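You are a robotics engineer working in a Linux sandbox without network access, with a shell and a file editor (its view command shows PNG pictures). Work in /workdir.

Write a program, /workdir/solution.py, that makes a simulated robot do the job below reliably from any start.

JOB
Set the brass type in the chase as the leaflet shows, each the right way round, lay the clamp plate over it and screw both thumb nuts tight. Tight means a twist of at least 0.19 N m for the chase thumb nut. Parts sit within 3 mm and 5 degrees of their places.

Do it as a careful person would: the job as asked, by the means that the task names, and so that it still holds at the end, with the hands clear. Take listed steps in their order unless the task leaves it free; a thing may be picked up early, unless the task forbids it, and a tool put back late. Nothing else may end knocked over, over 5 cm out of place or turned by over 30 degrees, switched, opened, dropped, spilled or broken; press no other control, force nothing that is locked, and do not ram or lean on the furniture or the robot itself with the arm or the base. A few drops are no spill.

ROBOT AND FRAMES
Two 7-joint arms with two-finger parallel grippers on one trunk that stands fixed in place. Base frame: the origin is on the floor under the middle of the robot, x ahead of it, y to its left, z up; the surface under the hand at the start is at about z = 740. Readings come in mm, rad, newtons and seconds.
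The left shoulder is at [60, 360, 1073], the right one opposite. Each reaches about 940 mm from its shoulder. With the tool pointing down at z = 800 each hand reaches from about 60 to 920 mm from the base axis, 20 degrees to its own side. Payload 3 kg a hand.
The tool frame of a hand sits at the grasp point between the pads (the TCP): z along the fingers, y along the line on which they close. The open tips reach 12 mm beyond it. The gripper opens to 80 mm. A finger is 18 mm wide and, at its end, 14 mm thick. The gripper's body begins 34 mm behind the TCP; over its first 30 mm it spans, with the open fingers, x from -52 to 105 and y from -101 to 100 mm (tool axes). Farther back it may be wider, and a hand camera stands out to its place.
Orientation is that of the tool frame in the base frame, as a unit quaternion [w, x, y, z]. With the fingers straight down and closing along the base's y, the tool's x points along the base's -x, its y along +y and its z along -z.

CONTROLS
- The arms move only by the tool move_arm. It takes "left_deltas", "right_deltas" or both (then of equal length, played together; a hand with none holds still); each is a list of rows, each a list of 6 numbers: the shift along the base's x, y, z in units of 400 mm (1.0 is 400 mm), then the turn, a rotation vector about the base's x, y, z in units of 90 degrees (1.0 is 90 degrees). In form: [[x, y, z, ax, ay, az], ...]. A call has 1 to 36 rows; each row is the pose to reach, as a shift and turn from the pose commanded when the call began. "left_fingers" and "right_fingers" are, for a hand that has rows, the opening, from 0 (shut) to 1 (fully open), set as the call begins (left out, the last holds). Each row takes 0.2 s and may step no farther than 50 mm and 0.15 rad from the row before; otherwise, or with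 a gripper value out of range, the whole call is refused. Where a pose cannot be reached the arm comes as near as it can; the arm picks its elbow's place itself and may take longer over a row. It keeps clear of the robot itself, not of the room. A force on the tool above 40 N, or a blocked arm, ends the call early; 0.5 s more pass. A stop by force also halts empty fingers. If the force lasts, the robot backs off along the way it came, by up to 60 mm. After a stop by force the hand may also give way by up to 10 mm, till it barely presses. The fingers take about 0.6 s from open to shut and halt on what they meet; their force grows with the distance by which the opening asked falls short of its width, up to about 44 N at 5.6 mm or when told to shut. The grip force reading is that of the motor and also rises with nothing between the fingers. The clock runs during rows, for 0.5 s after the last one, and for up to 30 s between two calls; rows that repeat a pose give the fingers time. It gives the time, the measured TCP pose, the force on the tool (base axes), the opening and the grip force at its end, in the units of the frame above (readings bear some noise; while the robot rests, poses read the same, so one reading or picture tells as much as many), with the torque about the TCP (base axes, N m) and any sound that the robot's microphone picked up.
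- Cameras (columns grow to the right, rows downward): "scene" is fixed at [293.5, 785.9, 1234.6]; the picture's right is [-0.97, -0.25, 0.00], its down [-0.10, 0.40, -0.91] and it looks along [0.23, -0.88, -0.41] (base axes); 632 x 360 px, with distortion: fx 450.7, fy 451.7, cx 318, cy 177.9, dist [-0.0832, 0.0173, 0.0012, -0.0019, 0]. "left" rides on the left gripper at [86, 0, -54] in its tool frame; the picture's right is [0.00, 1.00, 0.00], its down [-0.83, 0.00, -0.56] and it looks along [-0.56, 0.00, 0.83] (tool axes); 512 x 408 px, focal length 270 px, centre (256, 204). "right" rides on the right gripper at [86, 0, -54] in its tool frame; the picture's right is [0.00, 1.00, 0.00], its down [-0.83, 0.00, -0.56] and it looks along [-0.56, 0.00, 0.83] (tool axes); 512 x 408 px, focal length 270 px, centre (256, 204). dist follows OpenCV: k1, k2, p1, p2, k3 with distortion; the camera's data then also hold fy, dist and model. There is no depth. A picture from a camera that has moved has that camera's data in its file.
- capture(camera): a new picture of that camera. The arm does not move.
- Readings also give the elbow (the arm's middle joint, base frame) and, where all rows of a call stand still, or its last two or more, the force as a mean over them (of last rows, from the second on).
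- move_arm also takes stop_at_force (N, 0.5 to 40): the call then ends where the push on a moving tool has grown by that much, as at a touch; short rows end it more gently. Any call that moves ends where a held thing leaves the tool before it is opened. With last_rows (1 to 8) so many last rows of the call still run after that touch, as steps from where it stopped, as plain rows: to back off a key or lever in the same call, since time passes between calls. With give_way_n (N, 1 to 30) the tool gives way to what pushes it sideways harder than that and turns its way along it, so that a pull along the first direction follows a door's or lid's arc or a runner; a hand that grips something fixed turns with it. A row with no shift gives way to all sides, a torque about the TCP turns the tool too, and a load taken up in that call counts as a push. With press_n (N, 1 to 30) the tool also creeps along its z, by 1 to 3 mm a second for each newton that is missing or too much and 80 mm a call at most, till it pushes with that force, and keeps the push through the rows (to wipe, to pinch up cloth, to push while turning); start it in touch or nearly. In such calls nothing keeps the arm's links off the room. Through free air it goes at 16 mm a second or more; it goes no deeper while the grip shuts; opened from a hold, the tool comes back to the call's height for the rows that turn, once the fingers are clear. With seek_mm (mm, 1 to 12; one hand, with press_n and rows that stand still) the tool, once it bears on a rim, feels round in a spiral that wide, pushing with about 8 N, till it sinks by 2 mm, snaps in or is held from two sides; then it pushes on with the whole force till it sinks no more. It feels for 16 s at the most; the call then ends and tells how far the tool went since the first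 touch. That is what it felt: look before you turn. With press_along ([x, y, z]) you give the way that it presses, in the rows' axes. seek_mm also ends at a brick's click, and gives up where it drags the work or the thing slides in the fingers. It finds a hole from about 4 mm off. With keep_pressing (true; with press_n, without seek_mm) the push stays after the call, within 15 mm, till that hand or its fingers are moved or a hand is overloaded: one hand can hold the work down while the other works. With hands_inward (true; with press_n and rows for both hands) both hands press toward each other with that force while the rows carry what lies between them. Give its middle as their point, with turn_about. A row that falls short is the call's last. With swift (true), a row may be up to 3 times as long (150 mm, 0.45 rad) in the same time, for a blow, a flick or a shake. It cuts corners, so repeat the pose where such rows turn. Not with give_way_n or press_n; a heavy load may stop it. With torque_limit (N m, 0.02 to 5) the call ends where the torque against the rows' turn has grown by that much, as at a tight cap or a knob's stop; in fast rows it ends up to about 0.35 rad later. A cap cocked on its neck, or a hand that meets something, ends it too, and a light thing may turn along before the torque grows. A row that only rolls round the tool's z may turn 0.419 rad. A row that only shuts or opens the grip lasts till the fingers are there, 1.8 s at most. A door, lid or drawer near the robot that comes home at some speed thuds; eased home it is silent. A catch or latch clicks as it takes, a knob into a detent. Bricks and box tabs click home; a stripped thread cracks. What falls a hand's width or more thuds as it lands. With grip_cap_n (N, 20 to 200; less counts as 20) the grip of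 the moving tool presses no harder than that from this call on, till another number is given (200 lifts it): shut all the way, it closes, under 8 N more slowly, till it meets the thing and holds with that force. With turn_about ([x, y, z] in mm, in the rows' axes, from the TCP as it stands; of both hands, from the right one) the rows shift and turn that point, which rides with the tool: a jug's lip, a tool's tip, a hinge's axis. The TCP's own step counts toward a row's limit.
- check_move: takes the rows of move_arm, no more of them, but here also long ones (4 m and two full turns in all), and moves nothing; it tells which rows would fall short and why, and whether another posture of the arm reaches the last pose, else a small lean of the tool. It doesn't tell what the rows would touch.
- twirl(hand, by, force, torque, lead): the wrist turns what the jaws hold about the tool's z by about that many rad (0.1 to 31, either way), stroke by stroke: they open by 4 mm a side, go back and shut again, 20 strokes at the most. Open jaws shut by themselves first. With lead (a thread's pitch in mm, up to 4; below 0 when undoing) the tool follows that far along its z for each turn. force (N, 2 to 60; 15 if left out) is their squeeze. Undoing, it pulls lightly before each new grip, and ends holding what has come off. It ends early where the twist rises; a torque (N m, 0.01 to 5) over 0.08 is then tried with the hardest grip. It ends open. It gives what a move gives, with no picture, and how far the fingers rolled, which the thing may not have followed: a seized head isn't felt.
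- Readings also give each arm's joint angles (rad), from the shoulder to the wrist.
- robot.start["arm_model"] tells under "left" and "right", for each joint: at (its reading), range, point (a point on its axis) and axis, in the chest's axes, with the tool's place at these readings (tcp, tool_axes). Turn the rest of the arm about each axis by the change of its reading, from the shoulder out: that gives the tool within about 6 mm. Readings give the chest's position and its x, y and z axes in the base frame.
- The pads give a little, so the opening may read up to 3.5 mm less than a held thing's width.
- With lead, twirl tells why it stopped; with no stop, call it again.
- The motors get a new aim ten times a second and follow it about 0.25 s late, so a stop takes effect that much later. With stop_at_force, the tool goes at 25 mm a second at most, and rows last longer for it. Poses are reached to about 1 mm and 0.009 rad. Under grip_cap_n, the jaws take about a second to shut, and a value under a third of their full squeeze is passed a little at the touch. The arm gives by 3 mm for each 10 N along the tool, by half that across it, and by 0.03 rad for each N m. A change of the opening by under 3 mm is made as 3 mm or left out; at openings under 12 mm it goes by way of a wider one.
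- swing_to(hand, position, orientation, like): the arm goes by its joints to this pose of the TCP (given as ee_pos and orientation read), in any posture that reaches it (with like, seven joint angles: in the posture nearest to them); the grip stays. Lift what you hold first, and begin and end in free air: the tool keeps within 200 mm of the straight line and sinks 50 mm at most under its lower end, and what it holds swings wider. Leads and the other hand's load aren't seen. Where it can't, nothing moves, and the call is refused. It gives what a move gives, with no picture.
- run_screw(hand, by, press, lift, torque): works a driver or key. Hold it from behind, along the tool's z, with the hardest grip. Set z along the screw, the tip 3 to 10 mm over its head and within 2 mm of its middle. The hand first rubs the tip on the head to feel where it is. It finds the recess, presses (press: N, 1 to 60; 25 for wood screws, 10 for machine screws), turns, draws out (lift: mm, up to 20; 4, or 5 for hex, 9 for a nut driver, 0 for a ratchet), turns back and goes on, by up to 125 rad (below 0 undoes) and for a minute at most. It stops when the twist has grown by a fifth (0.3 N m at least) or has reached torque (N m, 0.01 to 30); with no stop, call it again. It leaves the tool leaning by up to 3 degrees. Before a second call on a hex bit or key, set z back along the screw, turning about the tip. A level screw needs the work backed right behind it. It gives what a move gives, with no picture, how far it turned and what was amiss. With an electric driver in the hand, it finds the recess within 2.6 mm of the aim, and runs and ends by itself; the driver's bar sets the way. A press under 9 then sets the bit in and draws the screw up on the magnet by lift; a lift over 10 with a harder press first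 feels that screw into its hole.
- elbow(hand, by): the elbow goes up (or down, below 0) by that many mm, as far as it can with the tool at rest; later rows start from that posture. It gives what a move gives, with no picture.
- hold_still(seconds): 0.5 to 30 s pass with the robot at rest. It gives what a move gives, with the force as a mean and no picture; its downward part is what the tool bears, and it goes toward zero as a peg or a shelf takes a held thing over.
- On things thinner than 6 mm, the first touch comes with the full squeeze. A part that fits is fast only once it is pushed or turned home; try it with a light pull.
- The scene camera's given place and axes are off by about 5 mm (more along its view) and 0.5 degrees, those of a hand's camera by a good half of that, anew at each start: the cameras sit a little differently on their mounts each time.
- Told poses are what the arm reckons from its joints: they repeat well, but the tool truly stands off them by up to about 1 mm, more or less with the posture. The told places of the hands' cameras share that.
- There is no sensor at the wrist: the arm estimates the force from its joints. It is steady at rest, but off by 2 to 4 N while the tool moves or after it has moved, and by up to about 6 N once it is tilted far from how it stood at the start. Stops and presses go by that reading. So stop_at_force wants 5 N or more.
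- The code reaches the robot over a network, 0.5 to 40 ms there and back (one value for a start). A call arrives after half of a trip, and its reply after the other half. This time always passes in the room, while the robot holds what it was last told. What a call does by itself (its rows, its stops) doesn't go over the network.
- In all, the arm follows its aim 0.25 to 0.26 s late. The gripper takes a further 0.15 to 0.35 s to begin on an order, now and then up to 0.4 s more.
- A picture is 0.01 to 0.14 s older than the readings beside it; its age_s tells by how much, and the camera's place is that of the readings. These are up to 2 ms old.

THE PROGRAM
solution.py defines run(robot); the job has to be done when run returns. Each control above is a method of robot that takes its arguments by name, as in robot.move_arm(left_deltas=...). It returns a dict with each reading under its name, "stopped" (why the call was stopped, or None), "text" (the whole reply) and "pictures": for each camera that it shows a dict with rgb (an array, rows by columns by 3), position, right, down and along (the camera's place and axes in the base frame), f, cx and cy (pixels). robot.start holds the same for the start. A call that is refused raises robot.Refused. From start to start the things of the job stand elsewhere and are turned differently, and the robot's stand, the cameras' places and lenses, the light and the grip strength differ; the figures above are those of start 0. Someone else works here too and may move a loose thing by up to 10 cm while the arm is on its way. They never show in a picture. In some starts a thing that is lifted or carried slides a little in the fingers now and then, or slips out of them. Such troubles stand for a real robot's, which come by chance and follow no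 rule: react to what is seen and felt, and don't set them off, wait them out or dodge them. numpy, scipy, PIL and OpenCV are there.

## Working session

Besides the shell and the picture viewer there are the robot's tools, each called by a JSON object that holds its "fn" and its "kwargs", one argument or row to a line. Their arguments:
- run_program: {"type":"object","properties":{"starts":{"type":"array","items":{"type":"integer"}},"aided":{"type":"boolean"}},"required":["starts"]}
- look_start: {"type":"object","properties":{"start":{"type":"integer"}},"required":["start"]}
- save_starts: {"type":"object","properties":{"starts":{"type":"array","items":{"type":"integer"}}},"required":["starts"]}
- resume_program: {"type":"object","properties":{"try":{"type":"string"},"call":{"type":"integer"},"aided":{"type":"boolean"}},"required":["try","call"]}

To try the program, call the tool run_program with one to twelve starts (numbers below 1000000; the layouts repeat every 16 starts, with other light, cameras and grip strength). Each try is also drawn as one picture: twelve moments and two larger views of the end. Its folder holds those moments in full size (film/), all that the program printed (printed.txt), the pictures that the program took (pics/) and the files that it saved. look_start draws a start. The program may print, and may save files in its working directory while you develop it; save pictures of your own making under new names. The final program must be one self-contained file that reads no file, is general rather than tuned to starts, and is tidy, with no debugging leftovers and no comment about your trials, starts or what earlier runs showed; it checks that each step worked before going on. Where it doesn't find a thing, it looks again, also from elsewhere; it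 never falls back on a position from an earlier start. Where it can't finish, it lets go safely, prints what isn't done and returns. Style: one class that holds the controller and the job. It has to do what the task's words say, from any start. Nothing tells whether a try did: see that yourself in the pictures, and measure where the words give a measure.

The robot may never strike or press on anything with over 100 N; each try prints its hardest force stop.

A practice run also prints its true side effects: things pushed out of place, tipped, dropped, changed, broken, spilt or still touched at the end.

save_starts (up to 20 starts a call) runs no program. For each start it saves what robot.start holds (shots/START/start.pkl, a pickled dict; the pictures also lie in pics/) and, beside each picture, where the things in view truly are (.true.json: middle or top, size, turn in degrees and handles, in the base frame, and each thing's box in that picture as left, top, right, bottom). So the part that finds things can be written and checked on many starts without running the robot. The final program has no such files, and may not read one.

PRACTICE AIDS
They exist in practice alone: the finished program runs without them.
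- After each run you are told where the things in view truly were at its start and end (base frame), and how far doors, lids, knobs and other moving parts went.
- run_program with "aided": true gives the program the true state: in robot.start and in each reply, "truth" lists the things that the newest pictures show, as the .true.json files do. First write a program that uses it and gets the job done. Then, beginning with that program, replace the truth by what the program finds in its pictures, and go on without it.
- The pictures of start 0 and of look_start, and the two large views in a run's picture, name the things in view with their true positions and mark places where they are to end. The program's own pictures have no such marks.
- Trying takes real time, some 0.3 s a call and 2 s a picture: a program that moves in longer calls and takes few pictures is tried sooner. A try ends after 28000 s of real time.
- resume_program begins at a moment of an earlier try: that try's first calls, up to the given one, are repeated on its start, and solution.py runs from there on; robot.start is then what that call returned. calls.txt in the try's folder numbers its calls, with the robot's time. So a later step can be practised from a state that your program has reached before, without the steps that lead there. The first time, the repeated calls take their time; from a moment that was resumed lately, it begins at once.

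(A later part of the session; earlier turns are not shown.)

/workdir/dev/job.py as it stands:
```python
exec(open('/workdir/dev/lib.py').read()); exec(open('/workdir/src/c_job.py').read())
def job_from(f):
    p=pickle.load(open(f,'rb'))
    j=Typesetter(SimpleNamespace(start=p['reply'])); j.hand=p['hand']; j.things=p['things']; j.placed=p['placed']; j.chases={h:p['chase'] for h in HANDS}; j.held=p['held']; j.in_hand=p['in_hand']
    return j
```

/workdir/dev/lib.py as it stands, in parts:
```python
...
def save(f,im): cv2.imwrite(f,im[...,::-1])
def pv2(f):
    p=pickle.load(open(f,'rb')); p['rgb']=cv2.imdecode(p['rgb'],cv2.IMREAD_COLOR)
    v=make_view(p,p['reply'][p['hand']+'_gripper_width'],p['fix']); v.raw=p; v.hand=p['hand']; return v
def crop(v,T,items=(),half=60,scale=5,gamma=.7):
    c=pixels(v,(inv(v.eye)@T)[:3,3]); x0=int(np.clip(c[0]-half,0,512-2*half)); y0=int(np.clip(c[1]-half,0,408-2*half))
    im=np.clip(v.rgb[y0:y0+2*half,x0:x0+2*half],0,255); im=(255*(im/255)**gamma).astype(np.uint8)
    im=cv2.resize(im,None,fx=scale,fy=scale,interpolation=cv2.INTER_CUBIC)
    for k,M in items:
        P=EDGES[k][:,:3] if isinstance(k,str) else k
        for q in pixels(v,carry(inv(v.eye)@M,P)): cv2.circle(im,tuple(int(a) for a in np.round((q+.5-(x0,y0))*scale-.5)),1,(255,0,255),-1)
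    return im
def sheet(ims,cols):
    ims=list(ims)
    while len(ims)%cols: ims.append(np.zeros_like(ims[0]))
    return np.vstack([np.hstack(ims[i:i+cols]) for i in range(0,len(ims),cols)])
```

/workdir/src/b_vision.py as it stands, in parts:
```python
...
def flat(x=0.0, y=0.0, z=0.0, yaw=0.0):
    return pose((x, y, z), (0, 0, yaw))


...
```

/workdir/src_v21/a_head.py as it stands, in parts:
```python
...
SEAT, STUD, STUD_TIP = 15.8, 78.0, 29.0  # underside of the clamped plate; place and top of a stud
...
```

{"fn": "run_program", "kwargs": {
  "starts": [14,3,2,0,1,4],
  "aided": true
}}

```text
start 14: the program ran to its end; ended at 1053 s after 444 calls; force stops 0; side effects: none; picture: runs/022_start14/film.png
truly, at the start (base frame, mm): sprig die middle [607.0, 93.0, 752.0], turned -150.0 degrees; letter t type middle [666.0, 307.0, 752.0], turned -166.0 degrees; letter e type middle [553.0, -331.0, 752.0], turned -155.0 degrees; letter a type middle [717.0, 209.0, 752.0], turned 138.0 degrees; tea character type middle [665.0, 229.0, 752.0], turned 121.0 degrees; clamp plate middle [810.0, 40.0, 761.0], turned -90.0 degrees; chase thumb nut middle [827.0, -177.0, 745.0], turned -37.0 degrees; chase thumb nut middle [594.0, -145.0, 745.0], turned -134.0 degrees; letter s type middle [650.0, 180.0, 752.0], turned -76.0 degrees; letter n type middle [650.0, -180.0, 752.0], turned -94.0 degrees; type chase middle [690.0, 0.0, 754.0], turned -90.0 degrees
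truly, at the end (base frame, mm): sprig die middle [690.0, -42.0, 762.0], turned -90.0 degrees; letter t type middle [690.0, -20.0, 762.0], turned -90.0 degrees; letter e type middle [690.0, -2.0, 762.0], turned -90.0 degrees; letter a type middle [690.0, 17.0, 762.0], turned -90.0 degrees; tea character type middle [690.0, 40.0, 762.0], turned -90.0 degrees; clamp plate middle [690.0, -1.0, 759.0], turned -90.0 degrees; chase thumb nut middle [689.0, 77.0, 768.0], turned 37.0 degrees; chase thumb nut middle [690.0, -79.0, 768.0], turned -111.0 degrees; letter n type middle [650.0, -180.0, 752.0], turned -94.0 degrees; letter s type middle [650.0, 180.0, 752.0], turned -76.0 degrees
At type A: the A is not where it was
At type tea: the tea slipped out of the fingers
The type is set, the plate is on, both nuts are tight.

start 3: the program ran to its end; ended at 1106 s after 472 calls; force stops 0; side effects: none; picture: runs/022_start3/film.png
truly, at the start (base frame, mm): sprig die middle [764.0, -101.0, 752.0], turned -56.0 degrees; letter t type middle [627.0, 433.0, 752.0], turned -156.0 degrees; letter e type middle [515.0, -55.0, 752.0], turned -26.0 degrees; letter a type middle [752.0, 331.0, 752.0], turned -68.0 degrees; tea character type middle [640.0, 369.0, 752.0], turned -178.0 degrees; clamp plate middle [760.0, 140.0, 761.0], turned -90.0 degrees; chase thumb nut middle [737.0, 22.0, 745.0], turned 92.0 degrees; chase thumb nut middle [552.0, -107.0, 745.0], turned 163.0 degrees; letter s type middle [600.0, 280.0, 752.0], turned -76.0 degrees; letter n type middle [600.0, -80.0, 752.0], turned -94.0 degrees; type chase middle [640.0, 100.0, 754.0], turned -90.0 degrees; leaflet middle [916.0, 145.0, 873.0], turned -95.0 degrees
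truly, at the end (base frame, mm): sprig die middle [640.0, 59.0, 762.0], turned -90.0 degrees; letter t type middle [640.0, 82.0, 762.0], turned -90.0 degrees; letter e type middle [640.0, 100.0, 762.0], turned -90.0 degrees; letter a type middle [640.0, 119.0, 762.0], turned -90.0 degrees; tea character type middle [640.0, 142.0, 762.0], turned -90.0 degrees; clamp plate middle [640.0, 99.0, 759.0], turned -90.0 degrees; chase thumb nut middle [640.0, 178.0, 768.0], turned 66.0 degrees; chase thumb nut middle [639.0, 22.0, 768.0], turned -148.0 degrees; letter s type middle [600.0, 280.0, 752.0], turned -76.0 degrees
At type E: the E slipped out of the fingers
At type tea: the tea is not where it was
The type is set, the plate is on, both nuts are tight.

start 2: the program ran to its end; ended at 978 s after 379 calls; force stops 0; side effects: none; picture: runs/022_start2/film.png
truly, at the start (base frame, mm): sprig die middle [501.0, 111.0, 752.0], turned 163.0 degrees; letter t type middle [415.0, 164.0, 752.0], turned 104.0 degrees; letter e type middle [446.0, -140.0, 752.0], turned -99.0 degrees; letter a type middle [671.0, 210.0, 752.0], turned -150.0 degrees; tea character type middle [587.0, 358.0, 752.0], turned -34.0 degrees; clamp plate middle [710.0, 40.0, 761.0], turned -90.0 degrees; chase thumb nut middle [651.0, -157.0, 745.0], turned 82.0 degrees; chase thumb nut middle [697.0, -233.0, 745.0], turned -80.0 degrees; letter s type middle [550.0, 180.0, 752.0], turned -76.0 degrees; letter n type middle [550.0, -180.0, 752.0], turned -94.0 degrees; type chase middle [590.0, 0.0, 754.0], turned -90.0 degrees
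truly, at the end (base frame, mm): sprig die middle [590.0, -41.0, 762.0], turned -90.0 degrees; letter t type middle [591.0, -18.0, 762.0], turned -91.0 degrees; letter e type middle [591.0, 0.0, 762.0], turned -91.0 degrees; letter a type middle [591.0, 19.0, 762.0], turned -91.0 degrees; tea character type middle [591.0, 42.0, 762.0], turned -90.0 degrees; clamp plate middle [591.0, 0.0, 759.0], turned -91.0 degrees; chase thumb nut middle [590.0, -77.0, 768.0], turned 134.0 degrees; chase thumb nut middle [591.0, 79.0, 768.0], turned -28.0 degrees; letter n type middle [550.0, -180.0, 752.0], turned -94.0 degrees; letter s type middle [550.0, 180.0, 752.0], turned -76.0 degrees
The type is set, the plate is on, both nuts are tight.

start 0: the program ran to its end; ended at 952 s after 414 calls; force stops 0; side effects: none; picture: runs/022_start0/film.png
truly, at the start (base frame, mm): sprig die middle [535.0, -47.0, 752.0], turned 94.0 degrees; letter t type middle [629.0, 252.0, 752.0], turned -142.0 degrees; letter e type middle [452.0, -150.0, 752.0], turned -65.0 degrees; letter a type middle [556.0, 36.0, 752.0], turned -107.0 degrees; tea character type middle [731.0, 218.0, 752.0], turned 114.0 degrees; clamp plate middle [760.0, -10.0, 761.0], turned -90.0 degrees; chase thumb nut middle [746.0, -208.0, 745.0], turned 60.0 degrees; chase thumb nut middle [749.0, -289.0, 745.0], turned 138.0 degrees; letter n type middle [600.0, -230.0, 752.0], turned -94.0 degrees; letter s type middle [600.0, 130.0, 752.0], turned -76.0 degrees; type chase middle [640.0, -50.0, 754.0], turned -90.0 degrees; leaflet middle [930.0, -171.0, 873.0], turned -95.0 degrees
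truly, at the end (base frame, mm): sprig die middle [640.0, -91.0, 762.0], turned -90.0 degrees; letter t type middle [640.0, -69.0, 762.0], turned -90.0 degrees; letter e type middle [640.0, -51.0, 762.0], turned -90.0 degrees; letter a type middle [640.0, -32.0, 762.0], turned -90.0 degrees; tea character type middle [640.0, -9.0, 762.0], turned -90.0 degrees; clamp plate middle [641.0, -50.0, 760.0], turned -90.0 degrees; chase thumb nut middle [640.0, -128.0, 768.0], turned -84.0 degrees; letter n type middle [600.0, -230.0, 752.0], turned -94.0 degrees
At type T: the T slipped out of the fingers
At type tea: the tea slipped out of the fingers
The type is set, the plate is on, both nuts are tight.

start 1: the program ran to its end; ended at 1020 s after 407 calls; force stops 0; side effects: none; picture: runs/022_start1/film.png
truly, at the start (base frame, mm): sprig die middle [587.0, -245.0, 752.0], turned -54.0 degrees; letter t type middle [540.0, 386.0, 752.0], turned -71.0 degrees; letter e type middle [338.0, -56.0, 752.0], turned 95.0 degrees; letter a type middle [616.0, 259.0, 752.0], turned 53.0 degrees; tea character type middle [744.0, 397.0, 752.0], turned 116.0 degrees; clamp plate middle [710.0, 140.0, 761.0], turned -90.0 degrees; chase thumb nut middle [619.0, -52.0, 745.0], turned 160.0 degrees; chase thumb nut middle [616.0, -117.0, 745.0], turned -127.0 degrees; letter n type middle [550.0, -80.0, 752.0], turned -94.0 degrees; letter s type middle [550.0, 280.0, 752.0], turned -76.0 degrees; type chase middle [590.0, 100.0, 754.0], turned -90.0 degrees
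truly, at the end (base frame, mm): sprig die middle [590.0, 59.0, 762.0], turned -90.0 degrees; letter t type middle [590.0, 82.0, 762.0], turned -90.0 degrees; letter e type middle [590.0, 100.0, 762.0], turned -90.0 degrees; letter a type middle [590.0, 119.0, 762.0], turned -91.0 degrees; tea character type middle [590.0, 142.0, 762.0], turned -91.0 degrees; clamp plate middle [590.0, 101.0, 759.0], turned -90.0 degrees; chase thumb nut middle [590.0, 179.0, 768.0], turned 164.0 degrees; chase thumb nut middle [589.0, 23.0, 768.0], turned -80.0 degrees; letter s type middle [550.0, 280.0, 752.0], turned -76.0 degrees
At type sprig: the sprig is not where it was
The type is set, the plate is on, both nuts are tight.

start 4: the program ran to its end; ended at 1073 s after 412 calls; force stops 0; side effects: none; picture: runs/022_start4/film.png
truly, at the start (base frame, mm): sprig die middle [520.0, 110.0, 752.0], turned -118.0 degrees; letter t type middle [652.0, 452.0, 752.0], turned -104.0 degrees; letter e type middle [439.0, -28.0, 752.0], turned 152.0 degrees; letter a type middle [695.0, 318.0, 752.0], turned -76.0 degrees; tea character type middle [683.0, 391.0, 752.0], turned -1.0 degrees; clamp plate middle [760.0, 140.0, 761.0], turned -90.0 degrees; chase thumb nut middle [753.0, 12.0, 745.0], turned 22.0 degrees; chase thumb nut middle [708.0, -143.0, 745.0], turned 94.0 degrees; letter n type middle [600.0, -80.0, 752.0], turned -94.0 degrees; letter s type middle [600.0, 280.0, 752.0], turned -76.0 degrees; type chase middle [640.0, 100.0, 754.0], turned -90.0 degrees
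truly, at the end (base frame, mm): sprig die middle [640.0, 59.0, 762.0], turned -90.0 degrees; letter t type middle [640.0, 82.0, 762.0], turned -91.0 degrees; letter e type middle [640.0, 100.0, 762.0], turned -90.0 degrees; letter a type middle [640.0, 119.0, 762.0], turned -91.0 degrees; tea character type middle [641.0, 141.0, 762.0], turned -91.0 degrees; clamp plate middle [641.0, 100.0, 759.0], turned -90.0 degrees; chase thumb nut middle [640.0, 178.0, 768.0], turned 24.0 degrees; chase thumb nut middle [639.0, 22.0, 768.0], turned 160.0 degrees; letter s type middle [600.0, 280.0, 752.0], turned -76.0 degrees
At the clamp plate: the plate does not lie flat on the chase
The type is set, the plate is on, both nuts are tight.
```

```bash
cd /workdir && cp -r src src_v22 && grep -v find_plate runs/022_start4/log.txt | cut -c1-230 | sed -n '/lay_plate/,/fit_nut/p' | grep -v "fit view.*\(sprig\| T \| E \| A \|tea\)" | head -100
```

```text
[217 c160 left] lay_plate
[217 c161 left] pick plate {cost=0.00 plain=True width=48 opening=62.00 tool=[-0.0, 0.0, 10.0, 0.0, 180.0, 0.0] spin=[0.0, 0.0, 0.0, 0.0, 0.0, 180.0]}
      fit view48 plate 0.97 d [1.27, -1.85, -1.4, 0.55, 0.09, 0.25] at [761.04, 139.61, 758.77, 0.5, -0.36, -90.02]
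      fit view49 plate 0.92 d [-0.23, 0.05, 0.01, -0.49, -0.03, 0.01] at [761.09, 139.84, 758.78, 0.09, 0.0, -90.02]
[222 c166 left] take plate [761.08, 139.83, 768.78, -127.3, -127.26, -0.13] 48
      -> w 47.80
      fit view50 plate 0.97 d [0.08, 0.14, -0.22, 0.14, 0.02, 0.0] at [760.85, 139.51, 772.94, 0.22, -0.09, -90.01]
      in_hand [-0.37, -0.11, 10.54] [-0.42, 0.14, 10.53, -0.02, 179.76, -0.31] w 47.80
      fit view51 plate 0.95 d [-0.03, -0.01, 0.05, -0.2, -0.0, -0.05] at [641.2, 99.97, 782.47, 0.06, 0.58, -89.98]
      in_hand [-0.34, -0.13, 10.48] [-0.39, 0.13, 10.48, -0.1, 179.76, 0.01] w 47.80
      fit view51 chase 0.80 d [-0.12, -0.17, -0.07, -0.0, 0.0, -0.0] at [640.85, 99.76, 740.14, 0.0, -0.0, -90.03]
[230 c173 left] bring [0.0, 0.3, 15.8, 0.0, 0.0, 0.0] 42.10 (step 5.00)
      -> False [-0.21, 0.34, 42.23, -0.33, 0.4, 0.05] (0.30 -0.10 -4.60)
      fit view52 plate 0.95 d [0.01, 0.0, -0.0, -0.0, -0.0, 0.01] at [641.2, 99.96, 782.36, 0.05, 0.57, -89.97]
      in_hand [-0.35, -0.14, 10.49] [-0.4, 0.13, 10.48, -0.09, 179.75, 0.01] w 47.80
      fit view52 chase 0.85 d [0.63, -0.01, -0.01, 0.0, 0.0, 0.01] at [640.84, 99.13, 740.13, 0.0, -0.0, -90.02]
[231 c175 left] bring [0.0, 0.3, 15.8, 0.0, 0.0, 0.0] 38.10
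      -> False [-0.33, -0.34, 38.03, -0.33, 0.4, 0.05] (0.60 -0.20 -2.70)
[233 c176 left] bring [0.0, 0.3, 15.8, 0.0, 0.0, 0.0] 35.60
      -> False [-0.03, 0.56, 35.73, -0.33, 0.4, 0.05] (0.30 -0.10 -1.80)
[234 c177 left] bring [0.0, 0.3, 15.8, 0.0, 0.0, 0.0] 13.80 (step 2.00)
   c178 move_arm stopped in row 12 (left hand): the force on the tool changed by as much as was asked; the commanded pose now lies on the row's line, as far along as the tool got (stopped in row 12 (left hand): the force on the to
      -> True [0.4, 0.06, 17.93, -0.33, 0.24, 0.05] (0.30 -0.70 -1.80)
[237 c178 left] release
[240 c181 left] inspect plate view53 [0.0, 0.3, 15.8, 0.0, 0.0, 0.0]
      fit view53 chase 0.81 d [-0.43, 0.31, 0.12, 0.0, -0.0, -0.02] at [641.15, 99.56, 740.25, 0.0, -0.0, -90.04]
      fit view53 plate 0.96 d [0.64, 0.07, 2.7, 0.14, 0.11, 0.07] at [641.52, 98.91, 758.75, 0.2, -0.03, -89.98]
      -> False [0.64, 0.37, 18.5, 0.14, 0.11, 0.07]
[240 c181 left] forget plate
   !! lay_plate RuntimeError('the plate does not lie flat on the chase') w 57.80
[240 c181 left] let_go
[240 c181 left] find_chase
[240 c181 left] look_at [641.15, 99.56, 740.25] 240
      fit view54 chase 0.92 d [-0.0, 0.0, 0.12, 0.0, -0.0, -0.0] at [641.16, 99.56, 740.38, -0.0, -0.0, -90.03]
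[243 c184 left] search plate
[243 c184 left] look_at [641.52, 98.91, 753.38] 240
[245 c187 left] review
[247 c190 left] inspect sprig view56 [40.4, 0.0, 10.0, 0.0, 0.0, 0.0]
      fit view56 chase 0.72 d [0.02, -0.13, -0.01, -0.0, 0.0, -0.02] at [641.02, 99.55, 740.37, -0.0, -0.0, -90.05]
      -> True [41.43, 0.3, 10.0, 0.0, 0.0, -0.2]
[247 c190 left] inspect T view56 [17.95, 0.0, 10.0, 0.0, 0.0, 0.0]
      fit view56 chase 0.72 d [0.0, 0.0, -0.01, 0.0, 0.0, -0.0] at [641.02, 99.55, 740.36, -0.0, -0.0, -90.05]
      -> True [18.4, 0.35, 10.0, -0.0, -0.0, -0.6]
[247 c190 left] inspect E view56 [0.0, 0.0, 10.0, 0.0, 0.0, 0.0]
      fit view56 chase 0.72 d [-0.0, -0.0, 0.0, -0.0, 0.0, -0.0] at [641.02, 99.55, 740.37, -0.0, -0.0, -90.05]
      -> True [0.25, 0.38, 10.0, 0.0, -0.0, 0.17]
[247 c190 left] inspect A view56 [-18.95, 0.0, 10.0, 0.0, 0.0, 0.0]
      fit view56 chase 0.72 d [-0.0, 0.0, -0.0, 0.0, 0.0, -0.0] at [641.03, 99.55, 740.36, -0.0, -0.0, -90.05]
      -> True [-18.98, 0.27, 10.0, -0.0, -0.0, -0.29]
[247 c190 left] inspect tea view56 [-41.4, 0.0, 10.0, 0.0, 0.0, 0.0]
      fit view56 chase 0.72 d [0.0, -0.0, 0.0, -0.0, -0.0, 0.0] at [641.02, 99.54, 740.37, -0.0, -0.0, -90.05]
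      -> True [-41.57, 0.43, 10.0, 0.0, -0.0, -0.13]
[247 c190 left] lay_plate
[247 c191 left] pick plate {cost=0.00 plain=True width=48 opening=62.00 tool=[-0.0, 0.0, 10.0, 0.0, 180.0, 0.0] spin=[0.0, 0.0, 0.0, 0.0, 0.0, 180.0]}
      fit view57 plate 0.94 d [-0.29, 0.43, -0.68, 0.63, 0.08, 0.03] at [641.55, 98.75, 758.56, 0.56, -0.43, -89.97]
      fit view58 plate 0.95 d [0.03, -0.31, 0.09, -0.07, -0.01, -0.01] at [641.24, 98.72, 758.64, 0.49, -0.38, -89.98]
[254 c196 left] take plate [641.14, 98.71, 768.64, 127.01, 127.05, 0.69] 48
      -> w 47.80
      fit view59 plate 0.99 d [0.29, 0.1, -0.05, -0.5, 0.02, 0.03] at [641.06, 98.77, 774.02, 0.11, 0.03, -89.95]
      in_hand [0.07, -0.18, 9.93] [0.02, 0.1, 9.93, -0.17, 179.76, 0.68] w 47.80
      fit view60 plate 0.99 d [-0.04, 0.01, 0.02, 0.03, 0.08, -0.01] at [641.73, 99.66, 782.15, 0.07, 0.57, -89.96]
      in_hand [0.09, -0.18, 9.91] [0.06, 0.11, 9.92, -0.19, 179.84, 0.63] w 47.80
      fit view60 chase 0.77 d [0.07, 0.18, -0.31, 0.0, -0.0, 0.12] at [641.21, 99.47, 740.06, 0.0, -0.0, -89.93]
[261 c203 left] bring [0.0, 0.3, 15.8, 0.0, 0.0, 0.0] 42.10 (step 5.00)
      -> False [-0.18, 0.53, 42.1, -0.32, 0.41, -0.03] (0.00 0.50 -3.80)
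      fit view61 plate 0.98 d [-0.0, -0.0, 0.0, -0.01, 0.0, -0.0] at [641.63, 99.66, 782.16, 0.06, 0.59, -89.96]
      in_hand [0.09, -0.18, 9.91] [0.06, 0.11, 9.91, -0.19, 179.85, 0.65] w 47.80
      fit view61 chase 0.80 d [-0.02, -0.09, -0.02, 0.0, 0.0, -0.0] at [641.11, 99.49, 740.04, 0.0, -0.0, -89.93]
[262 c205 left] bring [0.0, 0.3, 15.8, 0.0, 0.0, 0.0] 38.10
      -> False [-0.17, 0.31, 38.12, -0.33, 0.42, -0.03] (-0.10 0.60 -4.00)
[264 c206 left] bring [0.0, 0.3, 15.8, 0.0, 0.0, 0.0] 35.60
      -> False [0.13, 0.21, 35.62, -0.33, 0.42, -0.03] (0.00 0.00 -3.20)
[265 c207 left] bring [0.0, 0.3, 15.8, 0.0, 0.0, 0.0] 13.80 (step 2.00)
   c208 move_arm stopped in row 12 (left hand): the force on the tool changed by as much as was asked; the commanded pose now lies on the row's line, as far along as the tool got (stopped in row 12 (left hand): the force on the to
      -> True [-0.36, 0.41, 16.72, -0.33, 0.42, -0.03] (-1.10 -0.20 -1.70)
[268 c208 left] release
[270 c211 left] inspect plate view62 [0.0, 0.3, 15.8, 0.0, 0.0, 0.0]
      fit view62 chase 0.81 d [0.31, -0.01, 0.07, -0.0, -0.0, -0.11] at [641.1, 99.19, 740.1, -0.0, 0.0, -90.04]
      fit view62 plate 0.91 d [-0.44, 0.33, 0.89, 0.53, 0.2, 0.06] at [641.73, 99.63, 756.79, 0.57, -0.26, -89.98]
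      -> True [-0.44, 0.63, 16.69, 0.53, 0.2, 0.06]
[270 c211 left] fit_nut 78.00
```

```bash
cd /workdir && for s in 0 1 2 3 14; do echo == $s; grep -v find_plate runs/022_start$s/log.txt | cut -c1-200 | sed -n '/lay_plate/,/fit_nut/p' | grep -A1 "bring\|pick plate\|in_hand\|view.* plate .*at" | grep -- "->\|pick plate\|in_hand"; done
```

```text
== 0
[356 c244 right] pick plate {cost=0.00 plain=True width=48 opening=62.00 tool=[0.0, -0.0, 10.0, -180.0, 0.0, 0.0] spin=[0.0, 0.0, 0.0, 0.0, 0.0, 180.0]}
      in_hand [0.3, -0.05, 10.21] [-0.28, -0.08, 10.21, -179.84, 0.02, 0.12] w 47.60
      in_hand [0.33, -0.06, 10.18] [-0.31, -0.07, 10.18, -179.96, 0.12, 0.24] w 47.60
      -> False [-0.21, 0.03, 42.16, -0.2, -0.07, -0.11] (-0.10 -0.80 -3.10)
      in_hand [0.31, -0.07, 10.18] [-0.29, -0.08, 10.18, -179.94, 0.13, 0.19] w 47.60
      -> False [-0.4, 0.11, 37.93, -0.18, -0.04, -0.11] (-0.10 -0.50 -1.40)
      -> False [-0.1, 0.01, 35.83, -0.18, -0.04, -0.11] (-0.30 -0.80 -1.90)
      -> True [-0.11, 0.9, 17.57, 0.5, 0.63, -0.09]
== 1
[305 c211 left] pick plate {cost=0.00 plain=True width=48 opening=62.00 tool=[-0.0, 0.0, 10.0, 0.0, 180.0, 0.0] spin=[0.0, 0.0, 0.0, 0.0, 0.0, 180.0]}
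      in_hand [0.2, 0.09, 10.35] [0.18, -0.08, 10.35, -0.36, 179.91, -0.09] w 47.60
      in_hand [0.19, 0.09, 10.34] [0.17, -0.1, 10.34, -0.41, 179.87, 0.15] w 47.60
      -> False [-0.05, 0.73, 41.86, -0.1, 0.36, 0.37] (-0.10 0.50 -2.60)
      in_hand [0.19, 0.09, 10.34] [0.17, -0.1, 10.34, -0.41, 179.87, 0.12] w 47.60
      -> False [0.18, -0.03, 38.33, -0.08, 0.36, 0.39] (-0.60 -0.40 -2.20)
      -> False [0.18, -0.03, 35.83, -0.08, 0.36, 0.39] (-0.80 -0.40 -2.60)
      -> True [-0.97, 0.54, 16.55, -0.16, 0.01, 0.11]
== 2
[245 c182 left] pick plate {cost=6.00 plain=True width=48 opening=80.00 tool=[-0.0, -12.0, 10.0, 0.0, 180.0, 0.0] spin=[0.0, 0.0, 0.0, 0.0, 0.0, 180.0]}
      in_hand [-0.25, 0.1, 13.36] [-0.18, -0.1, 13.36, -0.08, -179.71, 0.01] w 47.50
      in_hand [-0.27, 0.07, 13.32] [-0.21, -0.13, 13.32, -0.15, -179.77, -0.4] w 47.50
      -> False [0.16, 0.49, 44.41, -0.34, -0.17, -0.36] (0.30 0.50 -2.30)
      in_hand [-0.3, 0.06, 13.32] [-0.24, -0.13, 13.33, -0.15, -179.76, -0.47] w 47.50
      -> False [0.24, 0.28, 40.61, 0.02, -0.41, -0.38] (-0.20 -0.20 -2.10)
      -> False [0.04, 0.18, 37.81, 0.02, -0.41, -0.38] (-0.10 -0.40 -2.30)
      -> False [0.34, 0.28, 16.41, 0.02, -0.41, -0.21] (0.10 -0.20 -1.50)
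      -> True [0.14, 0.41, 16.63, 0.92, 0.11, -0.26]
== 3
[393 c276 left] pick plate {cost=6.00 plain=True width=48 opening=80.00 tool=[-0.0, -12.0, 10.0, 0.0, 180.0, 0.0] spin=[0.0, 0.0, 0.0, 0.0, 0.0, 180.0]}
      in_hand [-0.11, -0.01, 10.4] [-0.05, 0.01, 10.4, -0.35, -179.66, -0.02] w 47.70
      in_hand [-0.19, -0.04, 10.39] [-0.1, -0.02, 10.39, -0.22, -179.55, -0.53] w 47.70
      -> False [-0.18, 0.3, 41.73, 0.15, -0.03, 0.0] (1.70 -0.10 -2.10)
      in_hand [-0.19, -0.04, 10.39] [-0.12, -0.02, 10.39, -0.19, -179.56, -0.52] w 47.70
      -> False [-0.1, 0.05, 36.92, 0.16, -0.05, 0.01] (2.60 0.80 -2.30)
      -> False [0.3, 0.05, 35.12, 0.16, -0.05, 0.01] (1.90 -0.30 -2.20)
      -> True [0.23, 0.63, 16.68, 0.57, 0.13, -0.04]
== 14
[343 c250 left] pick plate {cost=8.24 plain=True width=48 opening=71.00 tool=[-2.07, -6.0, 11.54, 0.0, 165.0, 0.0] spin=[0.0, 0.0, 0.0, 0.0, 0.0, 180.0]}
      in_hand [-2.67, 0.0, 12.21] [0.61, -0.03, 12.48, 0.18, -164.84, -0.15] w 47.70
      in_hand [-2.7, 0.01, 12.22] [0.59, -0.03, 12.5, 0.21, -164.83, -0.14] w 47.70
      -> False [0.15, 0.51, 41.36, -0.17, -0.04, 0.13] (-0.50 1.80 -3.60)
      in_hand [-2.69, 0.0, 12.22] [0.6, -0.03, 12.5, 0.21, -164.83, -0.15] w 47.70
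      -> False [0.25, 0.5, 37.66, -0.17, -0.04, 0.12] (-0.70 0.70 -2.40)
      -> False [0.25, 0.3, 35.86, -0.17, -0.04, 0.12] (-0.30 0.90 -3.00)
      -> False [-0.05, 0.0, 16.16, -0.17, -0.04, 0.12] (-0.80 0.20 3.60)
      -> True [-0.73, -0.23, 16.56, 0.17, -0.15, 0.14]
```

```bash
cd /workdir && grep -v find_plate runs/022_start0/log.txt | cut -c1-230 | sed -n '/lay_plate/,$p' | grep -v "twirl\|in_hand" | tail -75; cat > dev/t34.py <<'EOF'
exec(open('/workdir/dev/job.py').read())
ims=[]
for run,n in (('022_start4',47),('022_start4',20),('022_start4',53),('022_start4',58),('022_start4',62),('022_start4',13)):
    v=pv2(f'/workdir/runs/{run}/v{n:03d}.pkl'); p=v.raw
    C=p['chase'] if p['chase'] is not None else p['things']['chase']
    s=min((-STUD,STUD),key=lambda s:norm((C@flat(s))[:3,3]-v.eye[:3,3]))
    ims.append(crop(v,C@flat(s,0,22),[],40,6))
save('/workdir/dev/o.png',sheet(ims,3))
EOF
python3 dev/t34.py
```

```text
strokes: 2) ()
strokes: 2) ()
strokes: 2) ()
strokes: 2) ()
strokes: 2) ()
strokes: 2) ()
strokes: 2) ()
strokes: 2) ()
strokes: 2) ()
strokes: 2) ()
strokes: 2
stopped: the twist at the wrist rose to the torque asked for) ()
      -> the twist at the wrist rose to the torque asked for [638.66, -128.85, 778.01, 145.45, -106.03, -0.54] [78.02, 0.3, 22.86, 0.0, 0.0, 0.0]
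[705 c344 right] release
[707 c347 right] inspect nut 1 view75 [78.0, 0.0, 21.8, 0.0, 0.0, 0.0]
      fit view75 chase 0.73 d [0.39, 0.43, 0.45, 0.0, 0.0, -0.3] at [639.01, -50.47, 740.9, 0.0, 0.0, -90.12]
      fit view75 nut 0.99 d [-0.18, -0.12, 0.0, 0.0, -0.0, -0.0] at [638.73, -128.28, 762.7, -0.0, 0.0, -90.12]
      -> True [77.82, -0.12, 21.8, 0.0, -0.0, -0.0]
[707 c347 right] fit_nut -78.00
[707 c347 right] start_nut -78.00
[707 c348 right] pick nut 2 {cost=1.00 plain=True width=26 opening=40 tool=[0.0, -0.0, 14.5, -180.0, 0.0, 0.0] spin=[0.0, 0.0, 0.0, -0.0, -0.0, -130.0]}
      fit view76 nut 0.97 d [-0.11, 0.54, 0.07, 0.0, -0.0, -0.0] at [745.24, -208.64, 741.01, -0.0, -0.0, -130.0]
      fit view77 nut 1.00 d [-0.53, -0.01, 0.05, -0.0, 0.0, -0.0] at [745.09, -208.8, 741.06, -0.0, 0.0, -130.0]
[713 c353 right] take nut 2 [745.09, -208.8, 755.56, -76.07, 163.14, 0.0] 26
      -> w 24.50
      fit view78 nut 1.00 d [-1.01, 0.14, -0.47, 0.04, 0.67, -0.0] at [745.88, -208.04, 755.71, 0.78, 0.31, -130.0]
      fit view78 nut 1.00 d [-0.0, 0.14, 0.61, -0.0, -0.0, 0.0] at [745.24, -208.8, 756.33, -0.0, 0.0, -130.0]
      fit view79 nut 0.96 d [-0.93, -0.06, -0.6, -0.1, 0.29, 0.0] at [638.65, 27.48, 782.4, 0.34, 0.29, -54.41]
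      fit view79 nut 0.96 d [0.0, -0.03, 0.61, 0.0, 0.0, -0.0] at [639.21, 26.73, 783.01, 0.29, -0.02, -54.42]
      fit view79 chase 0.57 d [-0.15, -0.09, 0.02, -0.0, 0.0, 0.06] at [638.92, -50.31, 740.92, 0.0, 0.0, -90.07]
[722 c360 right] bring [-78.0, 0.0, 28.0, 0.0, 0.0, 36.0] 38.00 (step 5.00)
      -> False [-78.4, 0.03, 37.91, 0.21, 0.18, 35.71] (1.10 -2.00 0.80)
      fit view80 nut 1.00 d [-1.03, -0.0, -0.64, -0.02, 0.49, 0.0] at [638.44, 28.44, 778.01, 0.5, 0.44, -54.41]
      fit view80 nut 1.00 d [0.0, 0.0, 0.65, 0.0, 0.0, 0.0] at [639.03, 27.6, 778.66, 0.29, -0.02, -54.42]
      fit view80 chase 0.57 d [0.27, 0.0, -0.03, 0.0, 0.0, 0.05] at [639.02, -50.74, 740.87, -0.0, 0.0, -90.07]
[724 c362 right] bring [-78.0, 0.0, 28.0, 0.0, 0.0, 36.0] 34.00
      -> False [-77.77, -0.15, 34.26, 0.21, 0.18, 35.71] (-0.70 -2.50 -0.40)
[725 c363 right] bring [-78.0, 0.0, 28.0, 0.0, 0.0, 36.0] 31.50
      -> False [-77.97, -0.05, 31.66, 0.21, 0.18, 35.71] (-1.60 -0.50 0.50)
[726 c364 right] bring [-78.0, 0.0, 28.0, 0.0, 0.0, 36.0] 26.00 (step 2.00)
   c365 move_arm stopped in row 3 (right hand): the force on the tool changed by as much as was asked; the commanded pose now lies on the row's line, as far along as the tool got (stopped in row 3 (right hand): the force on the to
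      -> True [-77.67, -0.15, 28.26, 0.21, 0.18, 35.71] (0.50 -0.90 0.40)
[730 c366 right] holds_fast
      -> holds_fast True
[733 c368 right] screw_down nut 2
strokes: 2) ()
strokes: 2) ()
strokes: 2) ()
strokes: 2) ()
strokes: 2) ()
strokes: 2) ()
strokes: 2) ()
strokes: 2) ()
strokes: 2) ()
strokes: 2) ()
strokes: 2) ()
strokes: 2) ()
strokes: 2) ()
strokes: 2) ()
strokes: 2) ()
strokes: 2) ()
strokes: 2) ()
strokes: 2) ()
strokes: 2) ()
strokes: 2
stopped: the twist at the wrist rose to the torque asked for) ()
      -> the twist at the wrist rose to the torque asked for [638.89, 27.4, 779.48, -152.41, 95.55, -0.0] [-77.64, -0.13, 24.16, 0.0, 0.0, 0.0]
[944 c409 right] release
[946 c412 right] inspect nut 2 view81 [-78.0, 0.0, 21.8, 0.0, 0.0, 0.0]
      fit view81 chase 0.72 d [-0.13, -0.19, 0.11, -0.0, 0.0, 0.07] at [638.82, -50.34, 741.01, 0.0, 0.0, -90.05]
      fit view81 nut 0.99 d [0.03, -0.77, 0.0, -0.0, 0.0, -0.0] at [638.13, 29.13, 762.81, -0.0, 0.0, -90.05]
      -> True [-79.47, -0.77, 21.8, -0.0, 0.0, -0.0]
[946 c412 right] park
   c414 elbow None () (right hand out of reach, approached as far as the arm can: row 1)
done 1089.88
```

View /workdir/dev/o.png

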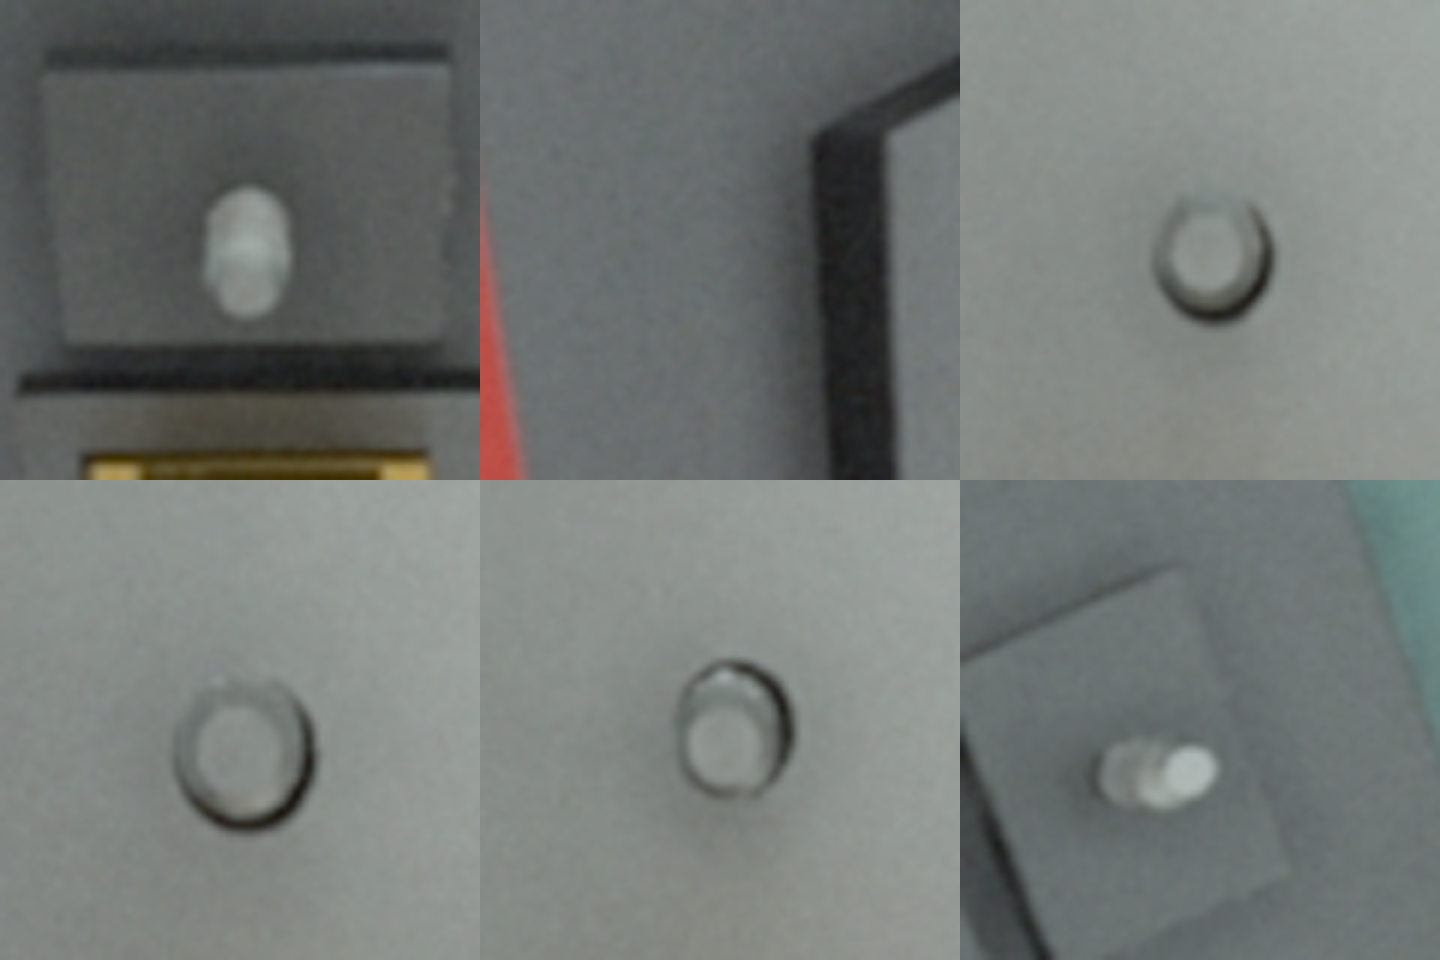

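```bash
cd /workdir && grep -v find_plate runs/022_start0/log.txt | cut -c1-230 | sed -n '/lay_plate/,/fit_nut/p' | tail -9; for d in runs/02[12]_start*; do echo $d; grep -A4 "inspect plate" $d/log.txt | grep -- "->" | tr '\n' ' '; grep -- "-> the twist" $d/log.txt | sed 's/.*\] \[/[/' | tr '\n' ' '; echo; done; python3 - <<'EOF'
import json,glob
f=glob.glob('/workdir/shots/*/pics/*scene*.true.json')+glob.glob('/workdir/shots/*/*scene*.true.json')
print(open(f[0]).read()[:3000])
EOF
```

```text
[374 c260 right] bring [0.0, 0.27, 15.8, 0.0, 0.0, 0.0] 13.80 (step 2.00)
   c261 move_arm stopped in row 12 (right hand): the force on the tool changed by as much as was asked; the commanded pose now lies on the row's line, as far along as the tool got (stopped in row 12 (right hand): the force on the 
      -> True [-0.06, 0.54, 17.43, -0.02, 0.29, -0.11] (-1.60 -1.30 -1.90)
[378 c261 right] release
[380 c264 right] inspect plate view69 [0.0, 0.27, 15.8, 0.0, 0.0, 0.0]
      fit view69 chase 0.89 d [0.01, -0.16, 0.11, 0.0, -0.0, -0.01] at [638.88, -50.5, 740.81, 0.0, -0.0, -89.99]
      fit view69 plate 0.80 d [-0.11, 0.63, 1.77, 0.5, 0.63, -0.09] at [639.78, -50.38, 758.38, 0.89, 0.1, -90.07]
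      -> True [-0.11, 0.9, 17.57, 0.5, 0.63, -0.09]
[380 c264 right] fit_nut 78.00
runs/021_start14

runs/021_start2
      -> True [-0.76, 0.54, 16.53, 0.05, 0.08, 0.15] [77.97, 0.24, 23.41, 0.0, 0.0, 0.0] [-78.51, -0.33, 23.3, 0.0, 0.0, 0.0] 
runs/021_start3

runs/021_start5
      -> True [0.58, 0.63, 16.39, 0.42, -0.08, 0.01] [77.95, 0.24, 22.98, 0.0, 0.0, 0.0] [-78.08, -0.25, 22.02, 0.0, 0.0, 0.0] 
runs/021_start6
      -> False [0.41, 0.1, 18.53, -0.33, 0.01, -0.49]       -> True [-0.12, 0.77, 16.72, 0.81, 0.07, -0.01] [78.12, -0.28, 21.99, 0.0, 0.0, 0.0] [-79.09, -1.23, 23.8, 0.0, 0.0, 0.0] 
runs/021_start7
      -> True [-0.19, -0.06, 16.64, -0.45, 0.03, 0.02] [78.41, -0.51, 22.43, 0.0, 0.0, 0.0] [-76.35, 1.37, 25.44, 0.0, 0.0, 0.0] 
runs/022_start0
      -> True [-0.11, 0.9, 17.57, 0.5, 0.63, -0.09] [78.02, 0.3, 22.86, 0.0, 0.0, 0.0] [-77.64, -0.13, 24.16, 0.0, 0.0, 0.0] 
runs/022_start1
      -> True [-0.97, 0.54, 16.55, -0.16, 0.01, 0.11] [77.94, -0.11, 22.52, 0.0, 0.0, 0.0] [-78.56, 0.04, 22.49, 0.0, 0.0, 0.0] 
runs/022_start14
      -> True [-0.73, -0.23, 16.56, 0.17, -0.15, 0.14] [77.97, 0.67, 23.85, 0.0, 0.0, 0.0] [-77.55, -0.93, 22.79, 0.0, 0.0, 0.0] 
runs/022_start2
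      -> True [0.14, 0.41, 16.63, 0.92, 0.11, -0.26] [77.81, -0.05, 22.26, 0.0, 0.0, 0.0] [-78.87, 0.32, 22.62, 0.0, 0.0, 0.0] 
runs/022_start3
      -> True [0.23, 0.63, 16.68, 0.57, 0.13, -0.04] [78.07, 0.1, 22.62, 0.0, 0.0, 0.0] [-77.86, -0.5, 21.87, 0.0, 0.0, 0.0] 
runs/022_start4
      -> False [0.64, 0.37, 18.5, 0.14, 0.11, 0.07]       -> True [-0.44, 0.63, 16.69, 0.53, 0.2, 0.06] [77.78, -0.03, 21.8, 0.0, 0.0, 0.0] [-77.64, -0.35, 21.8, 0.0, 0.0, 0.0] 
{"time_s": 0.0, "things": [{"name": "sprig die", "centre": [764.0, -101.0, 752.0], "size": [26.0, 30.0, 23.0], "yaw": -56.0, "tilt": 0, "foot_top_z": [740.0, 763.0], "box": [263, 170, 277, 182]}, {"name": "letter t type", "centre": [627.0, 433.0, 752.0], "size": [19.0, 30.0, 23.0], "yaw": -156.0, "tilt": 0, "foot_top_z": [740.0, 763.0], "box": [215, 291, 231, 317]}, {"name": "letter e type", "centre": [515.0, -55.0, 752.0], "size": [17.0, 30.0, 23.0], "yaw": -26.0, "tilt": 0, "foot_top_z": [740.0, 763.0], "box": [356, 185, 369, 198]}, {"name": "letter a type", "centre": [752.0, 331.0, 752.0], "size": [21.0, 30.0, 23.0], "yaw": -68.0, "tilt": 0, "foot_top_z": [740.0, 763.0], "box": [174, 248, 195, 267]}, {"name": "tea character type", "centre": [640.0, 369.0, 752.0], "size": [24.0, 30.0, 23.0], "yaw": -178.0, "tilt": 0, "foot_top_z": [740.0, 763.0], "box": [223, 268, 246, 291]}, {"name": "clamp plate", "centre": [760.0, 140.0, 761.0], "size": [192.0, 48.0, 6.0], "yaw": -90.0, "tilt": 0, "foot_top_z": [758.0, 764.0], "box": [195, 190, 258, 231]}, {"name": "chase thumb nut", "centre": [737.0, 22.0, 745.0], "size": [26.0, 26.0, 11.0], "yaw": 92.0, "tilt": 0, "foot_top_z": [740.0, 751.0], "box": [256, 192, 267, 200]}, {"name": "chase thumb nut", "centre": [552.0, -107.0, 745.0], "size": [26.0, 26.0, 11.0], "yaw": 163.0,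 "tilt": 0, "foot_top_z": [740.0, 751.0], "box": [346, 181, 357, 188]}, {"name": "letter s type", "centre": [600.0, 280.0, 752.0], "size": [15.0, 30.0, 23.0], "yaw": -76.0, "tilt": 0, "foot_top_z": [740.0, 763.0], "box": [269, 246, 287, 263]}, {"name": "letter n type", "centre": [600.0, -80.0, 752.0], "size": [22.0, 30.0, 23.0], "yaw": -94.0, "tilt": 0, "foot_top_z": [740.0, 763.0], "box": [323, 178, 337, 191]}, {"name": "type chase", "centre": [640.0, 100.0, 754.0], "size": [220.0, 90.0, 29.0], "yaw": -90.0, "tilt": 0, "foot_top_z": [740.0, 769.0], "box": [250, 191, 325, 242]}, {"name": "leaflet", "centre": [916.0, 145.0, 873.0], "size": [420.0, 193.0, 265.0], "yaw": -95.0, "tilt": 0, "foot_top_z": [740.0, 1005.0], "box": [37, 76, 250, 265]}]}
```

```bash
cd /workdir && cat > dev/t35.py <<'EOF'
exec(open('/workdir/dev/job.py').read())
ims=[]
for run,n in (('022_start4',54),('022_start4',55),('022_start4',56),('022_start4',53)):
    v=pv2(f'/workdir/runs/{run}/v{n:03d}.pkl'); p=v.raw
    ims.append(crop(v,p['chase']@flat(0,0,22),[],120,3))
save('/workdir/dev/o.png',sheet(ims,2))
EOF
python3 dev/t35.py
```

```text
(no output)
```

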